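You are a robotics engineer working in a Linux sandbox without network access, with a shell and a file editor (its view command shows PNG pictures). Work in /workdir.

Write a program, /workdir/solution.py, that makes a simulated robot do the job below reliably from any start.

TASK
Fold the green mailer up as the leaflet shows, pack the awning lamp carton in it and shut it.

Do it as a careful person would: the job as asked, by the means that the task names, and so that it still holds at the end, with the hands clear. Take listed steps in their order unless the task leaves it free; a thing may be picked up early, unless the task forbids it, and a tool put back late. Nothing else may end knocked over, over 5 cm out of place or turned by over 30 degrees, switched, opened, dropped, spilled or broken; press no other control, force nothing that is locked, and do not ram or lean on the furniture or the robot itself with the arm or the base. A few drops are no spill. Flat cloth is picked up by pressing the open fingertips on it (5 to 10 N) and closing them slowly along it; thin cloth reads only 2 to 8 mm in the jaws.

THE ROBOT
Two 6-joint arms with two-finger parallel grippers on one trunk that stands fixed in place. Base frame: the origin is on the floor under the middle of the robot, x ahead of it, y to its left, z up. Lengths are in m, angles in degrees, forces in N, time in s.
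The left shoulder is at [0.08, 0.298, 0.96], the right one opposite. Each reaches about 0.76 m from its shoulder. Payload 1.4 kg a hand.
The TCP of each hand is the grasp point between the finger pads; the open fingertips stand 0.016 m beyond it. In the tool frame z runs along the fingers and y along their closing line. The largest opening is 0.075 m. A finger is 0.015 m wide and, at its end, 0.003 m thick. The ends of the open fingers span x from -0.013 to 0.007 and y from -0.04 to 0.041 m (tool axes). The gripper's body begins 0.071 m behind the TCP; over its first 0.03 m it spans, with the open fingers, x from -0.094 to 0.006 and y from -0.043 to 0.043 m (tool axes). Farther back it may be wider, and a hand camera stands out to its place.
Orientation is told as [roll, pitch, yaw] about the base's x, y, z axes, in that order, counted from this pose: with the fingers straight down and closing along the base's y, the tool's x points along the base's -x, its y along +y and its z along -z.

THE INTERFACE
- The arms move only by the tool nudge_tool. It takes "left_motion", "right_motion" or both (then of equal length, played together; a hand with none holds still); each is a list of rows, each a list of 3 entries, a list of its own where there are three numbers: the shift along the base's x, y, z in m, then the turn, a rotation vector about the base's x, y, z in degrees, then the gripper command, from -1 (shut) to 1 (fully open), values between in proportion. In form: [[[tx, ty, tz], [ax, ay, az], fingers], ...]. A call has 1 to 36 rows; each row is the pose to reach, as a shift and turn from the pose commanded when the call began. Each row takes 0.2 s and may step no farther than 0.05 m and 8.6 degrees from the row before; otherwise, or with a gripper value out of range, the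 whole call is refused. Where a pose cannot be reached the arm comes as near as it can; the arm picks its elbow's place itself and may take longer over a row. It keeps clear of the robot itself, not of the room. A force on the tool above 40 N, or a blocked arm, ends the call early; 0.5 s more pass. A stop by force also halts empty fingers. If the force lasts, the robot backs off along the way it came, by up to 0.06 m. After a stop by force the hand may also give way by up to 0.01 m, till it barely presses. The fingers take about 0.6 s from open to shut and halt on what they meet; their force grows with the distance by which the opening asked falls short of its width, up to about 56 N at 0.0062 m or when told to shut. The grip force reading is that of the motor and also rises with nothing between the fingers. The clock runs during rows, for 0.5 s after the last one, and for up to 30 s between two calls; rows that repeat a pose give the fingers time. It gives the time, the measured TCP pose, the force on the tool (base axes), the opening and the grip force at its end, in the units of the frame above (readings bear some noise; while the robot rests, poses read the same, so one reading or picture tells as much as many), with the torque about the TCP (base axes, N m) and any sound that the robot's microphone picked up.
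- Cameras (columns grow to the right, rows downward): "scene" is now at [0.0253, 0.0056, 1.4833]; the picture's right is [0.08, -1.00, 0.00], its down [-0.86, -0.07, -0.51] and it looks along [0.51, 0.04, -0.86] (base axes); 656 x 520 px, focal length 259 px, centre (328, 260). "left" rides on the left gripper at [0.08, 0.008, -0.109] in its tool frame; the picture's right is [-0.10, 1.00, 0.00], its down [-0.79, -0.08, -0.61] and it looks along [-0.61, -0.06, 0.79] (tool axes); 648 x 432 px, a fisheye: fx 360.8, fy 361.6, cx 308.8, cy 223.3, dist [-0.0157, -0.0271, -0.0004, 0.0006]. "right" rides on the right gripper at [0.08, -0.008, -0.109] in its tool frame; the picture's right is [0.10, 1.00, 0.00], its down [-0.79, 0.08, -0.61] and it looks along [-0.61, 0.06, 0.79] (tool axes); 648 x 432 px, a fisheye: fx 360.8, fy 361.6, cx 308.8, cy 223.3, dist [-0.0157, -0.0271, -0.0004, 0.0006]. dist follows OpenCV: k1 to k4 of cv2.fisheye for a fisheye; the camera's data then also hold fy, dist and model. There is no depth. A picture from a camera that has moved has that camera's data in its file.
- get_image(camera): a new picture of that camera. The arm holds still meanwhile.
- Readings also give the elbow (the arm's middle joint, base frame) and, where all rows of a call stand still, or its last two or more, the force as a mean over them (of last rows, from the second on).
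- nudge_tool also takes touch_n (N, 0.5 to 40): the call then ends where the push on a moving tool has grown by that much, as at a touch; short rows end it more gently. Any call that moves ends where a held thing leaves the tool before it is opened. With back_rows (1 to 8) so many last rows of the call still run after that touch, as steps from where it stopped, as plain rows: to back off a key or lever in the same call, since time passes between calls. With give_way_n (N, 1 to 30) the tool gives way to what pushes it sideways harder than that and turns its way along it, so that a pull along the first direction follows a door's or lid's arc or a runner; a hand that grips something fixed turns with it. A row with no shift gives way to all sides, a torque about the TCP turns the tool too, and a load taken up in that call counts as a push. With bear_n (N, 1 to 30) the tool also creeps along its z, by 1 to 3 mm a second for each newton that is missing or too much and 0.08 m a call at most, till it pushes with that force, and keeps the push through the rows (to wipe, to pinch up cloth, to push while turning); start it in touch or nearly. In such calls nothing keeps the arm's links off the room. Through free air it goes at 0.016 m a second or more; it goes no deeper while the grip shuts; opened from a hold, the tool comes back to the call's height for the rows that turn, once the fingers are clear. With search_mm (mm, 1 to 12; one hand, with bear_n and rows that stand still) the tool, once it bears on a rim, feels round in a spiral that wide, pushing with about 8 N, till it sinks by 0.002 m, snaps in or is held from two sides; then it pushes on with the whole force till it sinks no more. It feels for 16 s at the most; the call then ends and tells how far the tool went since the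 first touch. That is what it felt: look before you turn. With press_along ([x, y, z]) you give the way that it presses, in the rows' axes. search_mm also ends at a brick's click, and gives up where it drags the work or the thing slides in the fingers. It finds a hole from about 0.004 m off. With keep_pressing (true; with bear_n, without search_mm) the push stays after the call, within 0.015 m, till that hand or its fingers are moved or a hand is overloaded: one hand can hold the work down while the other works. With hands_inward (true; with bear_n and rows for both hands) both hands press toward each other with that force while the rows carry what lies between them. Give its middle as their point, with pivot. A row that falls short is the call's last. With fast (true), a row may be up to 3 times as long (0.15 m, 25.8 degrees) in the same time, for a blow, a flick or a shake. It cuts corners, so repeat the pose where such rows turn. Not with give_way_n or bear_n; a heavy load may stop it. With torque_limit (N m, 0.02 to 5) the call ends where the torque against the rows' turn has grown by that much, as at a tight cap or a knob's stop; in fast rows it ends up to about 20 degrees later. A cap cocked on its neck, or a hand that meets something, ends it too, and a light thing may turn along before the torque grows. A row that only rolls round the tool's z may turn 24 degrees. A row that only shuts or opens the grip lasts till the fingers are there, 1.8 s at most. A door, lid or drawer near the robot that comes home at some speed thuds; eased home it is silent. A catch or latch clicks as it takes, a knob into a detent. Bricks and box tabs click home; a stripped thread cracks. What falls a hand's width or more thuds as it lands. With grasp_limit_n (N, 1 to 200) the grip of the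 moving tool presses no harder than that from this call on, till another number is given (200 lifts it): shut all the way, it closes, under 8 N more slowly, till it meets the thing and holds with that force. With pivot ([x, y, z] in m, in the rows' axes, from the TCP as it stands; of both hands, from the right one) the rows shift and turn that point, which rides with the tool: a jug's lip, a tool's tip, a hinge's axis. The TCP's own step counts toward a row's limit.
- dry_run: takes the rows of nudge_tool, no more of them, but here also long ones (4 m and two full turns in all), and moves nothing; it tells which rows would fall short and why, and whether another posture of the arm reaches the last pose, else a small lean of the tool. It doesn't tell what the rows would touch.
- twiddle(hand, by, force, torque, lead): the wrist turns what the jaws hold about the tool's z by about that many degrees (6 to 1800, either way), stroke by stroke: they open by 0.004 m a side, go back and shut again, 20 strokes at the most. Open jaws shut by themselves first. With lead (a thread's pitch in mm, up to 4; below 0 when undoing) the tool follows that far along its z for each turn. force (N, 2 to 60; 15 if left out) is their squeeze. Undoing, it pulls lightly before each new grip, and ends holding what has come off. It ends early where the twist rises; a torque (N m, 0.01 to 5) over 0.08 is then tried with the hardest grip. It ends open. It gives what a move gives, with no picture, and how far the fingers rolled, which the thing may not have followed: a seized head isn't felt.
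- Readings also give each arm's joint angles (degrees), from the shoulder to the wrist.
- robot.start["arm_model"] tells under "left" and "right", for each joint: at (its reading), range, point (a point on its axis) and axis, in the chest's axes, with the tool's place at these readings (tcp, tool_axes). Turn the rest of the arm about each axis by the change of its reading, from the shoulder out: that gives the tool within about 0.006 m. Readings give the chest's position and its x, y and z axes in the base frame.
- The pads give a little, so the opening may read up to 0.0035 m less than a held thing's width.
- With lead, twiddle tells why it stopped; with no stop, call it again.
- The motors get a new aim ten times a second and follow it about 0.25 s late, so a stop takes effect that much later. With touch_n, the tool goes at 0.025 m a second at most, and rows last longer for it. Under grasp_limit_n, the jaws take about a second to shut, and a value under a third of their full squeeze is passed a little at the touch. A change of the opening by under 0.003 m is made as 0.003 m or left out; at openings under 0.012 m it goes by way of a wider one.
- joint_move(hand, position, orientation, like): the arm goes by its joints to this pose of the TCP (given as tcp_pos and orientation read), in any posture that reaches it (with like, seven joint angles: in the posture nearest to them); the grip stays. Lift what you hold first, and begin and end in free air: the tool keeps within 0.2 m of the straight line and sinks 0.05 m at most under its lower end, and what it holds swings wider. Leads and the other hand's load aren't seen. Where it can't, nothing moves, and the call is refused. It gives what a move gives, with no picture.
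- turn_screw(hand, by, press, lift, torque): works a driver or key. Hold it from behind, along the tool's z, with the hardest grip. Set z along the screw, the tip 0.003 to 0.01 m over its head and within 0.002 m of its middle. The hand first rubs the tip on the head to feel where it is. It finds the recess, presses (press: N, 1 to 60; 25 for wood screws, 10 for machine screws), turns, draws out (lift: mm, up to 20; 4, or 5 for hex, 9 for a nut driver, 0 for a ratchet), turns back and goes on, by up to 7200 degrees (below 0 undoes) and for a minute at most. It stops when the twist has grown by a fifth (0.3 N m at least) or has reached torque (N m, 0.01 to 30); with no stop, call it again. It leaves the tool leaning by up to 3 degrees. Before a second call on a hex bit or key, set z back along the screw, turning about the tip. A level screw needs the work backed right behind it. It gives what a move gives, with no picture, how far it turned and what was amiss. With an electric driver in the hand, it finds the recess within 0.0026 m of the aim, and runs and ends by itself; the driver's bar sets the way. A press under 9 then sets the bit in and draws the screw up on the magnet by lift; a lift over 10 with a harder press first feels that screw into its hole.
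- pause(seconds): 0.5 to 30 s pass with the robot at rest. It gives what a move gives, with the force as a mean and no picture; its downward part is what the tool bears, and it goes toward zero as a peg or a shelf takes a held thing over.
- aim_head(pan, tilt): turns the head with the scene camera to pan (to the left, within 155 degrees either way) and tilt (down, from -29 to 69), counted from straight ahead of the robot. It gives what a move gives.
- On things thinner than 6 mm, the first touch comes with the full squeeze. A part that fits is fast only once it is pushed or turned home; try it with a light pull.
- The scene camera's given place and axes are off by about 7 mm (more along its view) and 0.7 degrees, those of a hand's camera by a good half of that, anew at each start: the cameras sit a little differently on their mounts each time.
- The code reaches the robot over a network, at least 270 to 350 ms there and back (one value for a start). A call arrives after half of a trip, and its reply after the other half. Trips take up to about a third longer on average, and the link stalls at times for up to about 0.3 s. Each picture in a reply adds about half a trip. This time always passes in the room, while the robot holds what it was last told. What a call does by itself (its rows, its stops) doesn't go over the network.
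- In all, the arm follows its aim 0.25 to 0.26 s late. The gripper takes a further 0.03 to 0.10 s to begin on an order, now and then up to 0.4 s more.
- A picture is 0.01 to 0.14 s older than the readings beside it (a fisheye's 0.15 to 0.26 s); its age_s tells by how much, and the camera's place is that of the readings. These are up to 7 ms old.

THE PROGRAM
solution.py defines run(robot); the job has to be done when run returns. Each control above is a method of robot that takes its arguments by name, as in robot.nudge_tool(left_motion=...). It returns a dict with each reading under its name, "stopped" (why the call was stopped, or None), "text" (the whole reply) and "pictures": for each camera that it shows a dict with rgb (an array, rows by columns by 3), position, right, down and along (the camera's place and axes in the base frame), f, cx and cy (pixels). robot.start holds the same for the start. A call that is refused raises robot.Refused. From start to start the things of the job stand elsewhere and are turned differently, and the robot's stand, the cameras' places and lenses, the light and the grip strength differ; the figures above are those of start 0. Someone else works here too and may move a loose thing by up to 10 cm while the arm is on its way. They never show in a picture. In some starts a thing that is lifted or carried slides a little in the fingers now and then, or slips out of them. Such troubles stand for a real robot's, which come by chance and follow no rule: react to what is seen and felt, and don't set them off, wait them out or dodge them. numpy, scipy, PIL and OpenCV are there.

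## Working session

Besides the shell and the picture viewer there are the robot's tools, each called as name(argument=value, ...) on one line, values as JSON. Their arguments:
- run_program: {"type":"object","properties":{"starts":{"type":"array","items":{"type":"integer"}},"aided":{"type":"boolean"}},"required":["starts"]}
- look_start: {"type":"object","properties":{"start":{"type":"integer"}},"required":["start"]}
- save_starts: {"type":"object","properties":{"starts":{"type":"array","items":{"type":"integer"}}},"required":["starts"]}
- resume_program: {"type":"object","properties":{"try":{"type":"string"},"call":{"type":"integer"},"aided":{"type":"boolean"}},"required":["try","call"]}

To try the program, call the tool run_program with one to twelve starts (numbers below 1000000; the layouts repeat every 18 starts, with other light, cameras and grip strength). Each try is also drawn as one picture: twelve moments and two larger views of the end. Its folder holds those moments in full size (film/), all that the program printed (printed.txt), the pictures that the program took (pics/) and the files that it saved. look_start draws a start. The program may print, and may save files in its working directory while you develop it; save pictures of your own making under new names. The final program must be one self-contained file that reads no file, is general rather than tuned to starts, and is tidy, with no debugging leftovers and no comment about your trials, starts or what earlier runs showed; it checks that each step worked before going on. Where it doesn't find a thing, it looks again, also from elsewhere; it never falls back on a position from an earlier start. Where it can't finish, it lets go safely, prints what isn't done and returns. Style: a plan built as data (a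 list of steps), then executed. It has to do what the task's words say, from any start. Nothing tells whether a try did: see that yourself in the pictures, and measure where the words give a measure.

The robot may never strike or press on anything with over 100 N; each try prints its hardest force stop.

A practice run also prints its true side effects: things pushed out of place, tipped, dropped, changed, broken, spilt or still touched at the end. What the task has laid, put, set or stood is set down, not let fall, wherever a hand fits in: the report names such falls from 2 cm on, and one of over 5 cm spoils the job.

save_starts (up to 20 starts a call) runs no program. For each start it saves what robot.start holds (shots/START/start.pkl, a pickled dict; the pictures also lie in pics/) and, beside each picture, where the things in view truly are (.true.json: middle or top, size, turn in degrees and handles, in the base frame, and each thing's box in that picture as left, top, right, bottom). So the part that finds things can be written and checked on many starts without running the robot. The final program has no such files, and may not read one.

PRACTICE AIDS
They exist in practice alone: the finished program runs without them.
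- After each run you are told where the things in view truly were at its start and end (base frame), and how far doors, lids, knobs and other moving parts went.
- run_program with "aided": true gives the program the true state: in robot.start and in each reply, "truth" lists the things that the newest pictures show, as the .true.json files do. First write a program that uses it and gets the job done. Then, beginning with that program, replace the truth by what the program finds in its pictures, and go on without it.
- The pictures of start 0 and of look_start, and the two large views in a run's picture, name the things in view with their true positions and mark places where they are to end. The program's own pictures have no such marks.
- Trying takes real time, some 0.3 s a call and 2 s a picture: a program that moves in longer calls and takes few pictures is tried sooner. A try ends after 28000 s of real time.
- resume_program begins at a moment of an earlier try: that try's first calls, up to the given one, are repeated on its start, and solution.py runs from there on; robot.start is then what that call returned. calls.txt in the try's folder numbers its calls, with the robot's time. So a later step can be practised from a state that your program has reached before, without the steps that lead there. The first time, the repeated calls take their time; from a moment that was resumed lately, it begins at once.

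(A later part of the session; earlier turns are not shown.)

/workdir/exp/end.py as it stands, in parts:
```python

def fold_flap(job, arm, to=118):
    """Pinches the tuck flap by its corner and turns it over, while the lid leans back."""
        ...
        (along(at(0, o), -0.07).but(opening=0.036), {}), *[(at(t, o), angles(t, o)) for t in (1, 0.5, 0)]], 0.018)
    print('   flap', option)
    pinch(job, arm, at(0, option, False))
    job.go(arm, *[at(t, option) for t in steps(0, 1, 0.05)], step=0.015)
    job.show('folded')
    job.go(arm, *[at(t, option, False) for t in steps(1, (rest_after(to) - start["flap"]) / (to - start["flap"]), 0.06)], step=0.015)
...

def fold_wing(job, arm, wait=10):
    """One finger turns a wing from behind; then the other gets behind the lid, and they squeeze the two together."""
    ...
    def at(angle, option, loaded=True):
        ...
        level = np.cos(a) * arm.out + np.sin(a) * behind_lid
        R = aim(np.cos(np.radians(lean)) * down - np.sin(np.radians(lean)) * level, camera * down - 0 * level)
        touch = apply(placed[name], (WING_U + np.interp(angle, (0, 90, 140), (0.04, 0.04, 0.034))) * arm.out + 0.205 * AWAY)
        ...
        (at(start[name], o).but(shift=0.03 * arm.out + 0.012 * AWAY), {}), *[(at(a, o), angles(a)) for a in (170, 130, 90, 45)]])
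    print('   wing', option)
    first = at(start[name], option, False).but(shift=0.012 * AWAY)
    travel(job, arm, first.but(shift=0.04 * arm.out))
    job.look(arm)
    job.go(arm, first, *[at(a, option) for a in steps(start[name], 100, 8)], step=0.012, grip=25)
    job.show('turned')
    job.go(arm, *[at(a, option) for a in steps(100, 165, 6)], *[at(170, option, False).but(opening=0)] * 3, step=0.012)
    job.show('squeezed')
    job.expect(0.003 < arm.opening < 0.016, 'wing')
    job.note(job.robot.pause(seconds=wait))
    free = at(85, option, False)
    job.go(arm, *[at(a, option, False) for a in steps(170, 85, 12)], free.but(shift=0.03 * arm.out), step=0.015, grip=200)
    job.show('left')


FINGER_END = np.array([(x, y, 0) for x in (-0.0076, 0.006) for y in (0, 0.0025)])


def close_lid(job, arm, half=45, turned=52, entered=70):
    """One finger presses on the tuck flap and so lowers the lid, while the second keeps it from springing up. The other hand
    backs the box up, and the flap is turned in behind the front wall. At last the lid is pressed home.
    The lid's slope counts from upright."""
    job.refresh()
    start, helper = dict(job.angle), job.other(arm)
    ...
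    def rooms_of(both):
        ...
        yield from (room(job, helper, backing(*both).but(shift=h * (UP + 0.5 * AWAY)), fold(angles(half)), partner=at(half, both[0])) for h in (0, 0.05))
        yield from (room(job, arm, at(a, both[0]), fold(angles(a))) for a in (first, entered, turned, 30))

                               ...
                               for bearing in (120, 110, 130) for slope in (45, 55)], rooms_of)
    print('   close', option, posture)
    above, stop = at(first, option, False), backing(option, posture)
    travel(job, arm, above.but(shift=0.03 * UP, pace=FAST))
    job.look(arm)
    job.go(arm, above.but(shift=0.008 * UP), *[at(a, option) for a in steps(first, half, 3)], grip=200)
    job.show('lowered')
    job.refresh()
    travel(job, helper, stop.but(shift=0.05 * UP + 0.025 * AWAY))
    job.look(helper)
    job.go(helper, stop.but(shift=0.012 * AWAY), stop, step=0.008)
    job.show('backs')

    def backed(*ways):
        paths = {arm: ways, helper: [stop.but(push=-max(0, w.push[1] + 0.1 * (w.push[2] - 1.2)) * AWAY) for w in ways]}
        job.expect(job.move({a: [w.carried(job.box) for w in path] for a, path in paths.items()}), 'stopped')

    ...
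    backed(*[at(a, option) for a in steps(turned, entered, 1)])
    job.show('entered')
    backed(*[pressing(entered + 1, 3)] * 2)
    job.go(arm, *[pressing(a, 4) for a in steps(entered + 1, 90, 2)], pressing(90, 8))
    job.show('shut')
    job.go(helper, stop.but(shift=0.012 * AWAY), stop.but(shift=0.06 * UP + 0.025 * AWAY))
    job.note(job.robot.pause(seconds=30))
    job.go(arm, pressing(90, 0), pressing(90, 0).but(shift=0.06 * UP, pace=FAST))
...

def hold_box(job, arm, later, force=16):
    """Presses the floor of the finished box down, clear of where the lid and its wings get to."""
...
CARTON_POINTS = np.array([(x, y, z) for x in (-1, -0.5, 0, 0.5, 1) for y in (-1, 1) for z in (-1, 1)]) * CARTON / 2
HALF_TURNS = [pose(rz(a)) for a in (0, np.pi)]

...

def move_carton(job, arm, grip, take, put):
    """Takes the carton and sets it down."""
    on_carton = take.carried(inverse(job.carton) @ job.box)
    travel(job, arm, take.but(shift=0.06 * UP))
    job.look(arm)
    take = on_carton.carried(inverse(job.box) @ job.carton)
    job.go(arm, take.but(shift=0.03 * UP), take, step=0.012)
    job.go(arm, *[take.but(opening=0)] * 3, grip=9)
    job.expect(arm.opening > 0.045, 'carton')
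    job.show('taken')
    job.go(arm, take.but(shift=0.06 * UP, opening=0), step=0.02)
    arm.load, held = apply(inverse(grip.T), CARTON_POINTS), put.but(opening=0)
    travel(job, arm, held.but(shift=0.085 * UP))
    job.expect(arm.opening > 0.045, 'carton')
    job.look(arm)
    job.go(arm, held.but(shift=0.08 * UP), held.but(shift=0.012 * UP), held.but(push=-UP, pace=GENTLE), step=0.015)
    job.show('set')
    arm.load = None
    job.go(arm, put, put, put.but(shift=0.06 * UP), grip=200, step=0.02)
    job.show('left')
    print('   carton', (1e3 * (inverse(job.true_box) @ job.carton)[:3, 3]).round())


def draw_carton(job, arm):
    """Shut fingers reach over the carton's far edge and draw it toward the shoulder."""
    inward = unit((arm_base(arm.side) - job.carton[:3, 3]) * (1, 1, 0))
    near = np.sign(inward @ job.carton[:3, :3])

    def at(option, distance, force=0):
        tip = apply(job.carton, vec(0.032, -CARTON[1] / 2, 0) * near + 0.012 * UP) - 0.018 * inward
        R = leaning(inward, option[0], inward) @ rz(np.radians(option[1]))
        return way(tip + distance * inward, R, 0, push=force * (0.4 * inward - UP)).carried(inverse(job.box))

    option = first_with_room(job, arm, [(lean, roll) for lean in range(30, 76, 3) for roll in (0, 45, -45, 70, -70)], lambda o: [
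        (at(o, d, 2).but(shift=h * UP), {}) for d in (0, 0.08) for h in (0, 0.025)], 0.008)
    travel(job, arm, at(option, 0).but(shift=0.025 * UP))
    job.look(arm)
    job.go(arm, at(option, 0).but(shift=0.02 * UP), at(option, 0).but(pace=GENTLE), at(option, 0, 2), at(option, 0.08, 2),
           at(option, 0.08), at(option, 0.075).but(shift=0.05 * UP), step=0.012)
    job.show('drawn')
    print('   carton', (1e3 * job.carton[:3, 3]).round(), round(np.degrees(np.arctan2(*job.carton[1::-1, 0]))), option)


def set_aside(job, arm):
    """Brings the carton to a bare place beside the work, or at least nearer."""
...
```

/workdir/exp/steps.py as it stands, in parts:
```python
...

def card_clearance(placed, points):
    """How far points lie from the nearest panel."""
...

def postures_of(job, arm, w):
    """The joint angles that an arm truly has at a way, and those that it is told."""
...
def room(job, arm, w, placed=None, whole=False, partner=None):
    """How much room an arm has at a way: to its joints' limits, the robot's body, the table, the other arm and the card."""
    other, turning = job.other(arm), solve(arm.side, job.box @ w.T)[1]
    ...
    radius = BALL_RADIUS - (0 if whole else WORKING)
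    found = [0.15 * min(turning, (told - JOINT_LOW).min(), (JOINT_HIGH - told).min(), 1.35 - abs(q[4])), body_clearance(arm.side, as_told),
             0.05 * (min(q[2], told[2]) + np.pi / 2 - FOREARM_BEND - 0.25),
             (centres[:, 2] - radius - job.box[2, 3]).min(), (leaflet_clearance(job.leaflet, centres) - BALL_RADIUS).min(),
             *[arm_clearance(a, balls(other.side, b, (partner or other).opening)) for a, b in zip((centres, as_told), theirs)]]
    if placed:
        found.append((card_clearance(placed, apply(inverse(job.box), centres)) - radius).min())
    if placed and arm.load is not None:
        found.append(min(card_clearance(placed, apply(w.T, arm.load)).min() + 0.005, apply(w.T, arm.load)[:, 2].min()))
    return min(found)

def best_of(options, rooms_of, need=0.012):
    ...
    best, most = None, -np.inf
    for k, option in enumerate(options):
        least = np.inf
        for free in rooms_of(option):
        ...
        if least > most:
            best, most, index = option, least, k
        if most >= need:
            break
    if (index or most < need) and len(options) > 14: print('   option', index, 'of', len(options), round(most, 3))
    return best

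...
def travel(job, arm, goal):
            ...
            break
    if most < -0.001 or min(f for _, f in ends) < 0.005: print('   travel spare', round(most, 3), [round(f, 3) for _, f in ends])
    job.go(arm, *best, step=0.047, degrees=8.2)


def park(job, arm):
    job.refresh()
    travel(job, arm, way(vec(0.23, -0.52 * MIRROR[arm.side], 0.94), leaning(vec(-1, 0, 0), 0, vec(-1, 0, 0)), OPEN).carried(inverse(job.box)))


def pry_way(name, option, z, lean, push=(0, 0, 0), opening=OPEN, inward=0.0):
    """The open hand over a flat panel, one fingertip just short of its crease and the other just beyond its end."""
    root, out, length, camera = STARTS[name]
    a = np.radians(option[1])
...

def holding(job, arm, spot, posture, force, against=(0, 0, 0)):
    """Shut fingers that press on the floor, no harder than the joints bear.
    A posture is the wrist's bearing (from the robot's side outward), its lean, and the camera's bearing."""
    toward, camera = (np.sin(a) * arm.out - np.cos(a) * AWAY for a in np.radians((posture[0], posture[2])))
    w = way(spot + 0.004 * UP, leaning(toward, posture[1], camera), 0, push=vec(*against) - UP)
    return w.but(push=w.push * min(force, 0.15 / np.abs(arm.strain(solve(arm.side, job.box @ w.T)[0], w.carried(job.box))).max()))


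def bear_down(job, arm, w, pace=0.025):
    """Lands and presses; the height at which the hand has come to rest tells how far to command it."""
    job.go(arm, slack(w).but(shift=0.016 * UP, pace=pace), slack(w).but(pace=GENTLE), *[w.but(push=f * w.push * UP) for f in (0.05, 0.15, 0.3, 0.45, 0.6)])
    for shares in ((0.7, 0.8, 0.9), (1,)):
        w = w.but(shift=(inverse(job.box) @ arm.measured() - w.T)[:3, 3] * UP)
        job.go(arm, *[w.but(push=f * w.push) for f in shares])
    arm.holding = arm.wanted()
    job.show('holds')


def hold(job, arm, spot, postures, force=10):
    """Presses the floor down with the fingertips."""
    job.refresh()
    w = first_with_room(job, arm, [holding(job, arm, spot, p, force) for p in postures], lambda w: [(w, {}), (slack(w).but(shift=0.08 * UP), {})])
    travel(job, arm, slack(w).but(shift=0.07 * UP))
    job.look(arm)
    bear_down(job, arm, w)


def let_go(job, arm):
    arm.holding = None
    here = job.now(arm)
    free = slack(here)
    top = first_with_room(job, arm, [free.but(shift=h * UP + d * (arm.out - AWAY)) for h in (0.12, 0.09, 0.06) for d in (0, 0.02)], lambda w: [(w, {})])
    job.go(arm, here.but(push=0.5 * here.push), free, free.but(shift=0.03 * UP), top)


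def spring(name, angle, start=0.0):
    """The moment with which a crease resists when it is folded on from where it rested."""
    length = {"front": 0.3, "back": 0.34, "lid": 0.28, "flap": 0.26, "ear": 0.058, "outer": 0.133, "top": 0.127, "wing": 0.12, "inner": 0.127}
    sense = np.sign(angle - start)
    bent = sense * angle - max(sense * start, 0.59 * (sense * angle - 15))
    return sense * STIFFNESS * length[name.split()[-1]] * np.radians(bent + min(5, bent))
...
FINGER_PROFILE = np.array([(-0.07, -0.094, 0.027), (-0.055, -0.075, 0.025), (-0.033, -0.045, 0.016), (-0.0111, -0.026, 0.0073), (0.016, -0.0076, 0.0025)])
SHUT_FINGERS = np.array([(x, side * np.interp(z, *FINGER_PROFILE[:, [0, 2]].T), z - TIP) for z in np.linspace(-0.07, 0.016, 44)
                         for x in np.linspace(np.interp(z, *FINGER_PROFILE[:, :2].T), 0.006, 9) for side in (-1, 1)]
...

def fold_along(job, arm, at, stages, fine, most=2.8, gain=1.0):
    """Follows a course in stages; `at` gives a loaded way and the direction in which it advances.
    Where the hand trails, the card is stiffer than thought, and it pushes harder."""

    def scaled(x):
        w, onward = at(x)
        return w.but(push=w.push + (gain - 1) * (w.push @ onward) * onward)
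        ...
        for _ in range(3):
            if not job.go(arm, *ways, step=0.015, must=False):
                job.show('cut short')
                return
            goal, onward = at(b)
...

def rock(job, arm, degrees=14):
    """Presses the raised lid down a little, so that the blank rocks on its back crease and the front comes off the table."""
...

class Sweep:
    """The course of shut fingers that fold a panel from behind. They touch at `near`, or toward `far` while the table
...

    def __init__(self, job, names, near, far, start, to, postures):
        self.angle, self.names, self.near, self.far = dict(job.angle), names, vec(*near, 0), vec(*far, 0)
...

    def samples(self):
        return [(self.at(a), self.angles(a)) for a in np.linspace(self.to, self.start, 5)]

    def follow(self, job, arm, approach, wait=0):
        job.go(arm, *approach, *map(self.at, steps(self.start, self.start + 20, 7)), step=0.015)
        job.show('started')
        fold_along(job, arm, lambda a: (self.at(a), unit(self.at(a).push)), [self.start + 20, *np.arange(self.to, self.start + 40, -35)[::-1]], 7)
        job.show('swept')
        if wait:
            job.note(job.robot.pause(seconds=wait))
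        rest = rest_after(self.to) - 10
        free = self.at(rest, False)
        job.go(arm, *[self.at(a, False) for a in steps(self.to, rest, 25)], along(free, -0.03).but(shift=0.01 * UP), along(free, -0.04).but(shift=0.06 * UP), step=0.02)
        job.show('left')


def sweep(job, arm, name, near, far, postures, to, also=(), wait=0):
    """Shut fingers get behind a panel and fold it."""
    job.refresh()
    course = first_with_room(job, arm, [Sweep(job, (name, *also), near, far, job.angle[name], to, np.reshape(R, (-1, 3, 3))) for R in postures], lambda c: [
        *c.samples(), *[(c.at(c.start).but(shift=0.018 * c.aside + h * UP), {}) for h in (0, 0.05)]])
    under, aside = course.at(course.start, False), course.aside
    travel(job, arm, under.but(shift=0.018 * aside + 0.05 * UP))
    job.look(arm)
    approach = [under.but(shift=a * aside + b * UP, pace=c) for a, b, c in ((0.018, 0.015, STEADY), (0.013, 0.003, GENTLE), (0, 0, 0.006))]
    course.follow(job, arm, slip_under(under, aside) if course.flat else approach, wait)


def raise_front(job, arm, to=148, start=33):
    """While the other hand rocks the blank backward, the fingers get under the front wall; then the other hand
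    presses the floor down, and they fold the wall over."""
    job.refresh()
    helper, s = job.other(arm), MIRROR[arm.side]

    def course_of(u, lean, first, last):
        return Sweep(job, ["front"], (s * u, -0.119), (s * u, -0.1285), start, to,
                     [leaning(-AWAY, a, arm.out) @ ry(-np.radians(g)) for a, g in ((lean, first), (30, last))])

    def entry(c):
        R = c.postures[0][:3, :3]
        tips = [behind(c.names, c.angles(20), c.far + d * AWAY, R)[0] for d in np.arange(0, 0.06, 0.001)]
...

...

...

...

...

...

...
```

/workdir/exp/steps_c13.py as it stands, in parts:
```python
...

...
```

View /workdir/out/m.png

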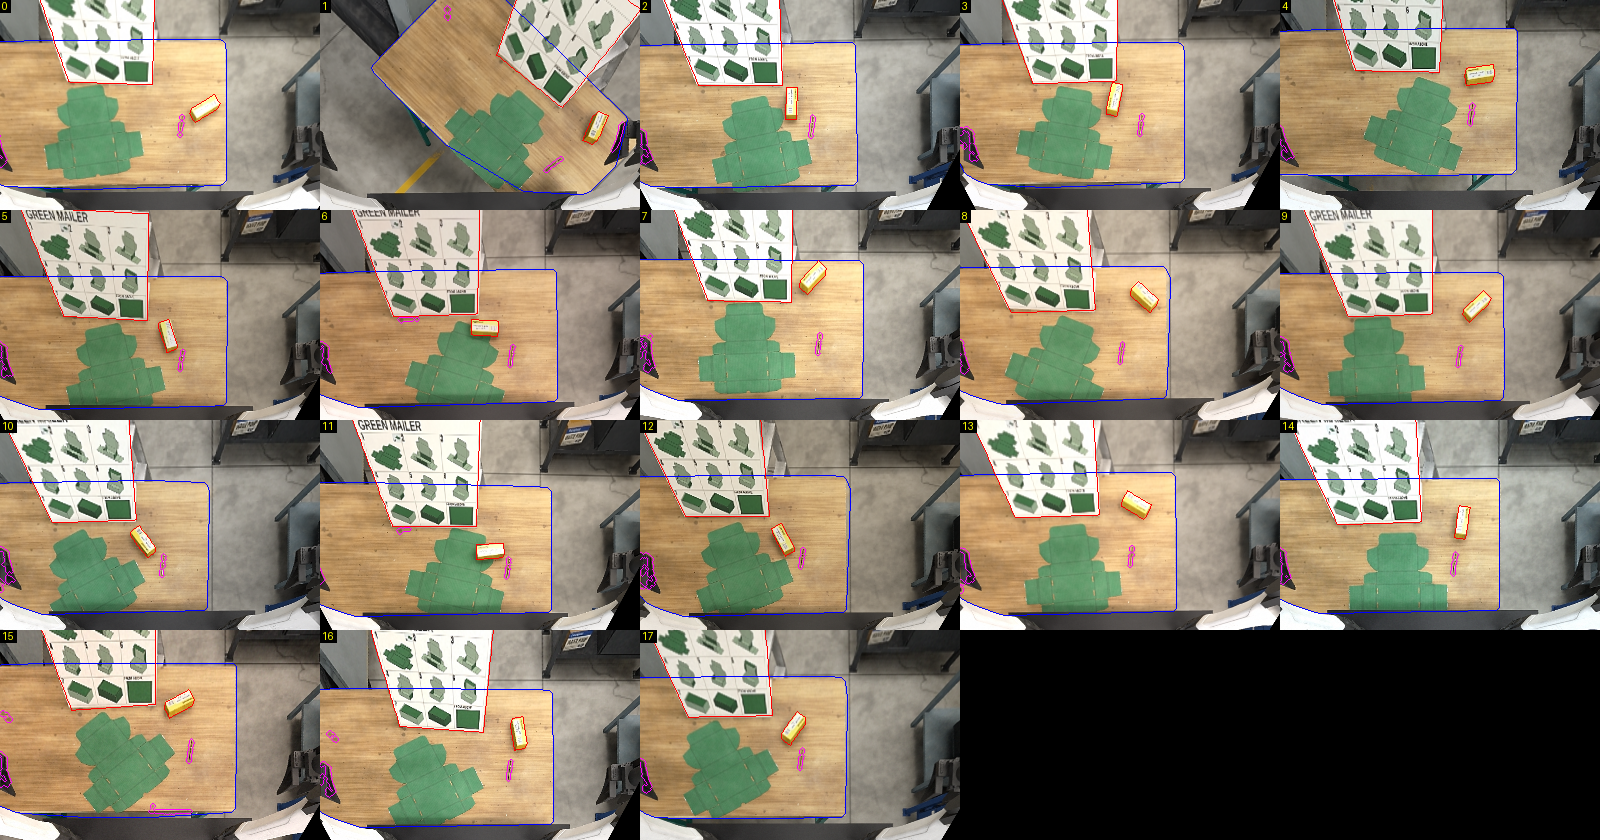

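```bash
cd /workdir; python3 - <<'E'
import re
def sub(p,*pairs):
    s=open(p).read()
    for a,b in pairs:
        assert a in s,(p,a); s=s.replace(a,b)
    open(p,'w').write(s)
sub('src/table.py',('''        marks = ndimage.label(grown(darker & (self.inside > 0.02) & (covered + behind == 0), 0.011))[0]
        self.bare = depth_in(~(np.bincount(marks.ravel(), marks.ravel() > 0) > 75)[marks])
''','''        marks = ndimage.label(grown(darker & (self.inside > 0.035) & (covered + grown(behind, 0.02) == 0), 0.011))[0]
        lengths = vec(0, *(np.hypot(*marks[patch].shape) * CELL for patch in ndimage.find_objects(marks)))
        self.bare = depth_in(lengths[marks] < 0.08) + 0.008
'''))
sub('src/model.py',('def near(A, B','def close_to(A, B'))
sub('src/belief.py',('''            loose = name not in self.fixed and abs(angles["back" if name == "lid" else name]) > 4
            self.doubt(k, np.radians(2.5 if loose else 0.2))
''','''            raised = max(abs(angles[name]), abs(angles.get(PANELS[name][0], 0))) > 4
            self.doubt(k, np.radians(1.8 if raised and name not in self.fixed and "top" not in name else 0.2))
'''))
s=open('exp/steps.py').read()
def cut(a,b): i=s.index(a); return s[i:s.index(b,i)]
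route='\n\n'+cut('def postures_of','def park')
route=route.replace('''    found = [0.15 * min(turning, (told - JOINT_LOW).min(), (JOINT_HIGH - told).min(), 1.35 - abs(q[4])), body_clearance(arm.side, as_told),
             0.05 * (min(q[2], told[2]) + np.pi / 2 - FOREARM_BEND - 0.25),
             (centres[:, 2] - radius - job.box[2, 3]).min(), (leaflet_clearance(job.leaflet, centres) - BALL_RADIUS).min(),
             *[arm_clearance(a, balls(other.side, b, (partner or other).opening)) for a, b in zip((centres, as_told), theirs)]]
''','''    found = [0.15 * min(turning, (told - JOINT_LOW).min(), (JOINT_HIGH - told).min(), 1.35 - abs(q[4])),
             0.05 * (min(q[2], told[2]) + np.pi / 2 - FOREARM_BEND - 0.25),
             body_clearance(arm.side, as_told), (centres[:, 2] - radius - TABLE).min(),
             *[arm_clearance(a, balls(other.side, b, (partner or other).opening)) for a, b in zip((centres, as_told), theirs)]]
    if job.table:
        found.append((job.table.from_leaflet(centres) - BALL_RADIUS).min())
    if job.belief.carton_on_table:
        found.append((box_clearance(job.carton, CARTON_SIZE, centres) - radius).min() + 0.008)
''').replace('card_clearance(','MAILER.clearance(').replace("the table, the other arm and the card.","the other arm and the things.")
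route=route.replace('''    for k, option in enumerate(options):
''','''    for option in options:
''').replace("best, most, index = option, least, k","best, most = option, least").replace("    if (index or most < need) and len(options) > 14: print('   option', index, 'of', len(options), round(most, 3))\n","    if most < 0.003: trace('option', len(options), round(most, 3))\n")
route=route.replace("    if most < -0.001 or min(f for _, f in ends) < 0.005: print('   travel spare', round(most, 3), [round(f, 3) for _, f in ends])\n    job.go(arm, *best, step=0.047, degrees=8.2)\n","""    if most < -0.003: trace('travel spare', round(most, 3), [round(f, 3) for _, f in ends])
    job.go(arm, *best)
    if arm.adrift:
        arm.catch_up(arm.lead * JOINT_FRICTION)
        arm.adrift = False
""")
route+='''def arrive(job, arm, goal):
    """Travels to where a piece of work begins, and looks at it from there."""
    travel(job, arm, goal)
    expect(job.look(arm), "something has been moved")


def park(job, arm):
    R = leaning(vec(-1, 0, 0), 0, vec(-1, 0, 0))
    travel(job, arm, way(vec(0.23, -0.52 * MIRROR[arm.side], 0.94), R, OPEN).carried(inverse(job.box)))


def let_go(job, arm):
    """Lifts a hand that has pressed the mailer down."""
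    arm.holding, here = None, job.now(arm)
    free = slack(here)
    tops = [free.but(shift=h * UP + d * (arm.out - AWAY)) for h in (0.12, 0.09, 0.06) for d in (0, 0.02)]
    job.go(arm, here.but(push=0.5 * here.push), free, free.but(shift=0.03 * UP), first_with_room(job, arm, tops, lambda w: [(w, {})]))


def unpinch(job, arm):
    arm.holding, held = None, job.now(arm)
    here = slack(held).but(T=job.measured(arm))
    loose = here.but(opening=0.03)
    job.go(arm, held.toward(here, 0.5), here.but(push=-UP), loose, loose, along(loose, -0.06).but(shift=0.02 * UP), grip=200)
    trace('let go')


def stand_by(job, arm):
    """Takes a hand aside, out of the other's way."""
    if arm.holding:
        let_go(job, arm)
    R = leaning(arm.out - AWAY, 25, 0.3 * arm.out - AWAY)
    places = [way(0.24 * arm.out + v * AWAY + 0.15 * UP, R, OPEN) for v in (-0.04, 0, 0.04, 0.08, 0.14)]
    travel(job, arm, first_with_room(job, arm, places, lambda w: [(w, {})], 0.025))


def withdraw(job, arm):
    """Lets go of whatever a hand may have, and draws it back along its fingers."""
    arm.holding = None
    here = slack(job.now(arm)).but(T=job.measured(arm))
    loose = here.but(opening=min(OPEN, arm.opening + 0.02) if arm.opening > 0.001 else 0)
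    backs = [along(loose, -d).but(shift=h * UP) for d, h in ((0.05, 0.02), (0.03, 0.04), (0.01, 0.05), (0, 0))]
    job.tries(arm, here, loose, loose, first_with_room(job, arm, backs, lambda w: [(w, {})], 0.004), step=0.015, grip=200)


def give(job, arm, w, direction):
    """How far the soft joints let the tool yield for each newton from a direction."""
    J = jacobian(arm.side, solve(arm.side, job.box @ w.T)[0])[:3]
    return np.linalg.norm((J / JOINT_STIFFNESS) @ J.T @ job.box[:3, :3] @ direction)
'''
open('src/route.py','w').write(route)

hands='''

def holding(job, arm, spot, posture, force, against=(0, 0, 0)):
    """Shut fingers that press on the floor, no harder than the joints bear.
    A posture is the wrist's bearing (from the robot's side outward), its lean, and the camera's bearing."""
    toward, camera = (np.sin(a) * arm.out - np.cos(a) * AWAY for a in np.radians((posture[0], posture[2])))
    w = way(spot + 0.004 * UP, leaning(toward, posture[1], camera), 0, push=vec(*against) - UP)
    strain = arm.strain(solve(arm.side, job.box @ w.T)[0], w.carried(job.box))
    return w.but(push=w.push * min(force, 0.15 / np.abs(strain).max()))


def bear_down(job, arm, w, pace=0.025):
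    """Lands and presses; the height at which the hand has come to rest tells how far to command it."""
    job.go(arm, slack(w).but(shift=0.016 * UP, pace=pace), slack(w).but(pace=GENTLE),
           *[w.but(push=f * w.push * UP) for f in (0.05, 0.15, 0.3, 0.45, 0.6)])
    for shares in ((0.7, 0.8, 0.9), (1,)):
        w = w.but(shift=(job.measured(arm) - w.T)[:3, 3] * UP)
        job.go(arm, *[w.but(push=f * w.push) for f in shares])
    arm.keep_holding()
    trace('holds')


def hold_down(job, arm, options, later):
    """Presses the floor down in the first of some ways that keeps clear of where the panels get to later."""
    w = first_with_room(job, arm, options, lambda w: [(w, later), (slack(w).but(shift=0.08 * UP), {})])
    arrive(job, arm, slack(w).but(shift=0.075 * UP))
    bear_down(job, arm, w)


def hold_blank(job, arm, u, v):
    postures = [(side, lean, side) for lean in (25, 35, 45) for side in (90, 70, 50, 30)]
    hold_down(job, arm, [holding(job, arm, u * arm.out + v * AWAY, posture, 14) for posture in postures], {})


def hold_box(job, arm, later):
    postures = [(side, lean, side + camera) for lean in (28, 22) for side in (25, 50, 70) for camera in (-30, 0, 30)]
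    hold_down(job, arm, [holding(job, arm, 0.015 * arm.out + v * AWAY, p, 16) for v in (-0.018, -0.01, -0.002) for p in postures], later)


'''+cut('def slip_under','def unpinch')+'''def pinch(job, arm, grasp, low=False):
    """Takes a panel between the jaws, where `grasp` tells; one that lies low is scooped up."""
    opening = 0.056 if low else 0.036
    around = grasp().but(opening=opening)
    aside = unit(-around.T[:3, 2] * (1, 1, 0)) if low else -around.T[:3, 2]
    arrive(job, arm, around.but(shift=0.03 * aside + 0.04 * UP if low else 0.07 * aside))
    around = grasp().but(opening=opening)
    if low:
        lowest = around.T[2, 3] + TIP * around.T[2, 2] - 0.03 * abs(around.T[2, 1]) - 0.007 * abs(around.T[2, 0])
        around = around.but(shift=(0.002 - lowest) * UP)
        job.go(arm, *slip_under(around, aside))
    else:
        job.go(arm, along(around, -0.04), around, step=0.02)
    job.go(arm, *[around.but(opening=0)] * 3, grip=200)
    trace('pinched')
    expect(0.0005 < arm.opening < 0.015, "the jaws have missed the card")


def shift_to(job, arm, goal):
    """Draws the mailer to a place by what the hand has pinched."""
    for _ in range(3):
        if close_to(job.box, goal, 0.008, 2):
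            break
        got_there = job.tries(arm, job.now(arm).carried(inverse(job.box) @ goal), step=0.02)
        job.put(MAILER_AT, goal if got_there else job.box, 0.012)
        expect(got_there and arm.opening > 0.0005, "the mailer has slipped from the jaws")
        job.look(arm)
        trace('dragged')


# Where a flat panel is started: a point on its crease, the way to its end, and its length.
STARTS = {**{f"{side} inner": (s * INNER_U * RIGHT, s * RIGHT, 0.061) for side, s in MIRROR.items()},
          **{f"{side} back ear": (vec(s * EAR_U, 0.093, 0), s * RIGHT, 0.0624) for side, s in MIRROR.items()}}


def pry(job, arm, name):
    """Starts a flat panel: one finger holds its root down, the other lifts its end by friction."""
    root, out, length = STARTS[name]
    level = 3.0

    def at(z, lean, push=(0, 0, 0), opening=OPEN, inward=0.0, option=None):
        a = np.radians(slant if option is None else option)
        inner_tip = root + (length + 0.006 - OPEN + inward) * out + (z + 0.006 * np.sin(a)) * UP
        return way(inner_tip, leaning(out, lean, -AWAY) @ ry(-a), opening, -out, push=push)

    def tilted(leans, inward):
        return [at(CARD + 0.0025 * np.sin(np.radians(max(0, -a))), a, press, length, inward).but(opening=0) for a in leans]

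    tilt, slant = first_with_room(job, arm, [(tilt, slant) for tilt in (38, 33) for slant in range(0, 41, 4)], lambda o: [
        (at(z, lean, -f * UP, option=o[1]), {}) for z, lean, f in ((0.06, level, 0), (0, level, 0), (0, level, 11), (0, -o[0], 11), (0.04, -o[0], 0))])
    arrive(job, arm, at(0.05, level))
    job.go(arm, at(0.022, level), step=0.02)
    expect(job.look(arm), "something has been moved")
    job.bend({name: 13}, 7)
    force = min(11, *(0.054 / give(job, arm, at(0, a), UP) for a in (level, -tilt)))
    press, grip = -force * UP, round(0.42 * force, 1)
    for _ in range(2):
        if job.tries(arm, at(0.009, level), *[at(CARD, level, t * press) for t in (0, 0.2, 0.45, 0.7, 1, 1)], step=0.0035):
            break
    trace('landed')
    if job.attempt % 2:
        caught = job.tries(arm, *tilted([*np.arange(level, -2, -0.4), -2.8, -4], 0.003), grip=grip)
    else:
        job.go(arm, *[at(CARD, a, press, length - 0.003, 0.003) for a in (1.2, 1.2, 0.6, 0.6)], grip=200)
        caught = job.tries(arm, *tilted([0, -1.5, -4], 0.005), grip=grip)
    trace('caught', round(force, 1), tilt, slant)
    if caught and arm.opening > 0.6 * length:
        job.tries(arm, *tilted(np.linspace(-4, -tilt, 11), 0.004), grip=grip)
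    trace('tilted')
    here = job.now(arm).but(opening=OPEN)
    here = here.but(shift=(OPEN - arm.opening + 0.004) / 2 * np.sign(here.T[:3, 1] @ out) * here.T[:3, 1])
    job.go(arm, here.but(push=0.5 * here.push * UP), *[slack(here).but(shift=h * UP) for h in (0.005, 0.04)], at(0.07, -10), grip=200)


def drag(job, arm, name, goal):
    """Scoops a started panel up and draws the blank to a place by it."""
    root, out, length = STARTS[name]
    before = job.angle[name]

    def at(angle, slant):
        M = fold({**job.angle, name: angle})[name]
        return way(apply(M, root + (length - 0.024) * out + CARD / 2 * UP), M[:3, :3] @ aim(-out, -AWAY) @ ry(-np.radians(slant)), 0.056)

    expect(before > 5, f"the {name} lies flat")
    angle, slant = first_with_room(job, arm, [(angle, slant) for slant in range(0, 41, 5) for angle in (45, 52, 60)], lambda o: [
        (at(*o).but(shift=h * UP).carried(M), {}) for h in (0, 0.04) for M in (np.eye(4), inverse(job.box) @ goal)])
    pinch(job, arm, lambda: at(angle, slant), True)
    job.bend({name: angle - 5}, 10)
    shift_to(job, arm, goal)
    job.bend({name: max(before, rest_after(angle - 3))}, 7)
    here = slack(job.now(arm)).but(opening=0.05)
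    job.go(arm, here, here.but(shift=0.025 * out + 0.015 * UP), here.but(shift=0.03 * out + 0.04 * UP))


def pinch_front(job, arm, angle):
    """Pinches the front wall and turns it to an angle."""

    def at(option, angle, opening=0.0):
        u, slant, camera = option[0], np.radians(option[1]), option[2] * arm.out
        M = fold({"front": angle})["front"]
        R = M[:3, :3] @ aim(np.cos(slant) * AWAY - np.sin(slant) * arm.out, camera)
        return way(apply(M, u * arm.out + vec(0, 0.023 - LID_V, CARD / 2)), R, opening)

    def rooms_of(o):
        yield from (room(job, arm, along(at(o, job.angle["front"], 0.036), d), fold(job.angle)) for d in (0, -0.07))
        yield room(job, arm, at(o, angle).but(push=-5 * UP))

    option = best_of([(u, slant, camera) for slant in (32, 24, 40, 16) for u in (0.05, 0.035) for camera in (-1, 1)], rooms_of)
    pinch(job, arm, lambda: at(option, job.angle["front"]))
    return at(option, angle)


def hold_front(job, arm):
    """Holds the front wall a little short of upright, and presses it on the table."""
    held = pinch_front(job, arm, 80)
    job.go(arm, *[held.but(push=-f * UP) for f in (0, 2, 4, 5)])
    arm.keep_holding()
    job.bend({"front": 81}, 1)
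    trace('holds')


def release_front(job, arm):
    job.bend({"front": 83}, 4)
    unpinch(job, arm)


def set_front(job, arm):
    """Turns the held front wall upright, so that its ears lie on the floor, and lets it go."""
    held, across = job.now(arm), job.measured(arm)[:3, 1]
    short = 93 - np.degrees(np.arctan2(across[1], across[2])) % 180
    job.go(arm, *[held.carried(about(*crease("front"), a)) for a in steps(0, np.clip(short, 1, 20), 4)], step=0.01)
    trace('upright', round(short))
    job.bend({"front": 89}, 1)
    unpinch(job, arm)


def take_wall(job, arm):
    """Pinches a doubled side wall."""
    R = leaning(arm.out, 0, -AWAY) @ ry(-np.radians(20))
    pinch(job, arm, lambda: way(0.104 * arm.out + vec(0, -0.012, 0.03), R, 0))


def move_box(job, arm, goal):
    """Draws the finished box to a place by the wall that the hand has, or else by its front wall."""
    if not gripping(arm):
        job.go(arm, pinch_front(job, arm, 90))
    arm.holding = None
    job.go(arm, job.now(arm).but(push=-2 * UP))
    shift_to(job, arm, goal)
    unpinch(job, arm)


def gripping(arm):
    return arm.asked == 0 and arm.opening > 0.0005
'''
open('src/hands.py','w').write(hands)

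folds='''

# How stiff the creases are, in N m for each radian.
CREASE_STIFFNESS = {"front": 0.3, "back": 0.34, "lid": 0.28, "flap": 0.26, "ear": 0.058, "outer": 0.133, "wing": 0.12}


def rest_after(angle):
    """Where a crease springs back to."""
    return 0.59 * max(0, angle - 15)


def spring(name, angle, start):
    """The moment with which a crease resists when it is folded on from where it rested."""
    sense = np.sign(angle - start)
    bent = sense * angle - max(sense * start, 0.59 * (sense * angle - 15))
    return sense * CREASE_STIFFNESS[name.split()[-1]] * np.radians(bent + min(5, bent))


# Points on the shut fingers, from their tip. The profile gives z, the x of their back, and their half thickness.
FINGER_PROFILE = np.array([(-0.07, -0.094, 0.027), (-0.055, -0.075, 0.025), (-0.033, -0.045, 0.016), (-0.0111, -0.026, 0.0073),
                           (0.016, -0.0076, 0.0025)])
'''+cut('SHUT_FINGERS =','def rock').replace('beside(name','MAILER.beside(name').replace('most=2.8, gain=1.0):','most=2.8):').replace('''it pushes harder."""

''','''it pushes harder."""
    gain = 1.0

''').replace('''not job.go(arm, *ways, step=0.015, must=False):
                job.show('cut short')
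''','''not job.tries(arm, *ways, step=0.015):
''').replace("inverse(job.box) @ arm.measured()","job.measured(arm)")
folds=re.sub(r"job.show\('stage'\).*","trace('stage', round(b), 'short', round(short * 1e3), 'gain', round(gain, 2))",folds)
sw=cut('class Sweep','    def samples').replace("def __init__(self, job, names, near, far, start, to, postures):","def __init__(self, job, names, near, far, start, to, postures):")
folds+=sw+'''    def samples(self):
        return [(self.at(a), self.angles(a)) for a in np.linspace(self.to, self.start, 5)]

    def waiting(self, height=0.05):
        return self.at(self.start, False).but(shift=0.018 * self.aside + height * UP)

    def approach(self):
        under = self.at(self.start, False)
        if self.flat:
            return slip_under(under, self.aside)
        return [under.but(shift=a * self.aside + h * UP, pace=pace) for a, h, pace in ((0.018, 0.015, STEADY), (0.013, 0.003, GENTLE), (0, 0, 0.006))]

    def follow(self, job, arm, approach, wait=0):
        job.bend({self.names[0]: max(self.start, rest_after(self.to) * (1 + wait / 270))}, 7)
        job.go(arm, *approach, *map(self.at, steps(self.start, self.start + 20, 7)), step=0.015)
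        trace('started')
        stages = [self.start + 20, *np.arange(self.to, min(self.start + 40, self.to - 1), -35)[::-1]]
        fold_along(job, arm, lambda a: (self.at(a), unit(self.at(a).push)), stages, 7)
        if wait:
            job.pause(wait)
        rest = rest_after(self.to) - 10
        free = self.at(rest, False)
        job.go(arm, *[self.at(a, False) for a in steps(self.to, rest, 25)], along(free, -0.03).but(shift=0.01 * UP),
               along(free, -0.04).but(shift=0.06 * UP), step=0.02)


def sweep(job, arm, names, near, far, options, to):
    """Shut fingers get behind a panel and fold it; an option is one posture, or a first and a last."""

    def course(option):
        spots = [vec(*spot) * (MIRROR[arm.side], 1) for spot in (near, far)]
        return Sweep(job, [f"{arm.side} {name}" for name in names], *spots, job.angle[f"{arm.side} {names[0]}"], to, np.reshape(option, (-1, 3, 3)))

    def ways_of(c):
        return [*c.samples(), (c.waiting(0), {}), (c.waiting(), {})]

    option = first_with_room(job, arm, options, lambda o: ways_of(course(o)))
    arrive(job, arm, course(option).waiting())
    seen = course(option)
    expect(seen.end(seen.start)[2] > 0.006, f"the {seen.names[-1]} lies flat")
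    seen.follow(job, arm, seen.approach())


def slanted(R, slants):
    return [R @ ry(-np.radians(a)) for a in slants]


def fold_back_ear(job, arm):
    sweep(job, arm, ["back ear"], (0.147, 0.093), (0.1665, 0.093), slanted(leaning(arm.out, 40, -AWAY), range(0, 41, 4)), 170)


def fold_front_ear(job, arm):
    out = arm.out
    options = [(leaning(k * out - AWAY, lean, camera), leaning(out, lean, camera))
               for lean in (20, 30) for k in (2.5, 1.2) for camera in (out - 0.5 * AWAY, out, out - AWAY)]
    sweep(job, arm, ["front ear"], (0.15, -0.095), (0.166, -0.095), options, 168)


def fold_outer_wall(job, arm):
    sweep(job, arm, ["outer", "top", "inner"], (0.158, -0.005), (0.238, -0.005), slanted(leaning(arm.out, 45, -AWAY), range(8, 41, 4)), 92)


def rock(job, arm, degrees=14):
    """Presses the raised lid down a little, so that the blank rocks on its back crease and the front comes off the table.
    Gives the ways back."""

    def at(option, sunk):
        spot, R = option
        return way(behind(["lid"], {**job.angle, "back": job.angle["back"] - sunk}, vec(*spot, CARD), R, -1)[0], R, 0)

    options = [((u * MIRROR[arm.side], v), leaning(toward, lean, toward)) for v in (0.17, 0.15) for u in (0.05, 0.03)
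               for lean in (25, 35, 45) for toward in (unit(arm.out - AWAY), unit(0.5 * arm.out - AWAY))]
    option = first_with_room(job, arm, options, lambda o: [
        (at(o, sunk), {"back": job.angle["back"] - max(0, sunk)}) for sunk in (-25, 0, degrees)])
    arrive(job, arm, at(option, -25))
    job.go(arm, *[at(option, sunk) for sunk in steps(-25, degrees, 4)], step=0.008)
    trace('rocked')
    return [at(option, sunk) for sunk in steps(degrees, -20, 4)]


def raise_front(job, arm, to=148):
    """While the other hand rocks the blank backward, the fingers get under the front wall; then the other hand
    presses the floor down, and they fold the wall over."""
    helper, s, flat = job.other(arm), MIRROR[arm.side], job.angle["front"] < 12
    start = 33 if flat else job.angle["front"]

    def course_of(u, lean, first, last):
        postures = [leaning(-AWAY, a, arm.out) @ ry(-np.radians(slant)) for a, slant in ((lean, first), (30, last))]
        return Sweep(job, ["front"], (s * u, -0.119), (s * u, -0.1285), start, to, postures)

    def entry(c):
        R = c.postures[0][:3, :3]
        tips = [behind(c.names, c.angles(20), c.far + d * AWAY, R)[0] for d in np.arange(0, 0.06, 0.001)]
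        return way(min(tips, key=lambda tip: abs((tip + SHUT_FINGERS @ R.T)[:, 2].min() - 0.001)) + 0.009 * AWAY, R, 0)

    def rooms_of(option):
        c, press = option
        yield from (room(job, helper, press, c.placed(a), partner=c.at(to)) for a in (to, 110, 90, 75, 60))
        yield from (room(job, arm, w, fold(angles), partner=press) for w, angles in c.samples())
        yield from (room(job, arm, entry(c).but(shift=-0.024 * AWAY + h * UP), partner=press) for h in (0.01, 0.05))

    course, press = best_of([(course_of(u, lean, *slants), holding(job, helper, vec(s * (u - 0.008), 0.026, 0), posture, 21, -0.15 * AWAY))
                             for lean in (29, 22, 15) for u in (0.03, 0.0) for slants in ((20, 42), (28, 50), (15, 35))
                             for posture in ((80, 30, 60), (90, 35, 90), (70, 35, 70), (90, 44, 90), (80, 25, 40))], rooms_of, 0.015)
    if flat:
        under = entry(course)
        arrive(job, arm, under.but(shift=-0.02 * AWAY + 0.07 * UP))
        job.go(arm, under.but(shift=-0.027 * AWAY + 0.045 * UP))
        back_up = rock(job, helper)
        job.go(arm, under.but(shift=-0.024 * AWAY + 0.012 * UP), under.but(shift=0.006 * UP, pace=0.008), under.but(shift=-0.001 * UP, pace=GENTLE),
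               *[under.but(shift=-0.001 * UP, push=t * (2.5 * AWAY - 4 * UP)) for t in (0.3, 0.7, 1)], step=0.015)
        trace('under')
        job.go(helper, *back_up, step=0.008)
        job.put(MAILER_AT, job.box @ pose(p=((job.measured(arm) - under.T)[1, 3] + 0.009) * AWAY), 0.005)
        travel(job, helper, slack(press).but(shift=0.07 * UP))
    else:
        arrive(job, arm, course.waiting())
        arrive(job, helper, slack(press).but(shift=0.07 * UP))
    bear_down(job, helper, press, 0.008)
    course.follow(job, arm, [job.now(arm).toward(course.at(start), t) for t in (0.3, 0.6, 1)] if flat else course.approach(), 30)
    let_go(job, helper)


def turn_back(job, arm, options, press, need):
    """Pinches a back ear and turns the back wall up by it, pressing the ear down on the floor with some force.
    An option is the wall's and the ear's last angle, and the fingers' slant from the ear's length toward the wall's top.
    Gives the ways by which the wall is let back to an angle."""
    name, start = arm.side + " back ear", job.angle

    def angles(t, option):
        return {**start, "back": (1 - t) * start["back"] + t * option[0], name: start[name] + min(1, 2 * t) * (option[1] - start[name])}

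    def at(t, option, loaded=True):
        now, slant = angles(t, option), np.radians(option[2])
        M = fold(now)[name]
        R = M[:3, :3] @ aim(-np.cos(slant) * arm.out - np.sin(slant) * AWAY, np.sin(slant) * arm.out - np.cos(slant) * AWAY)
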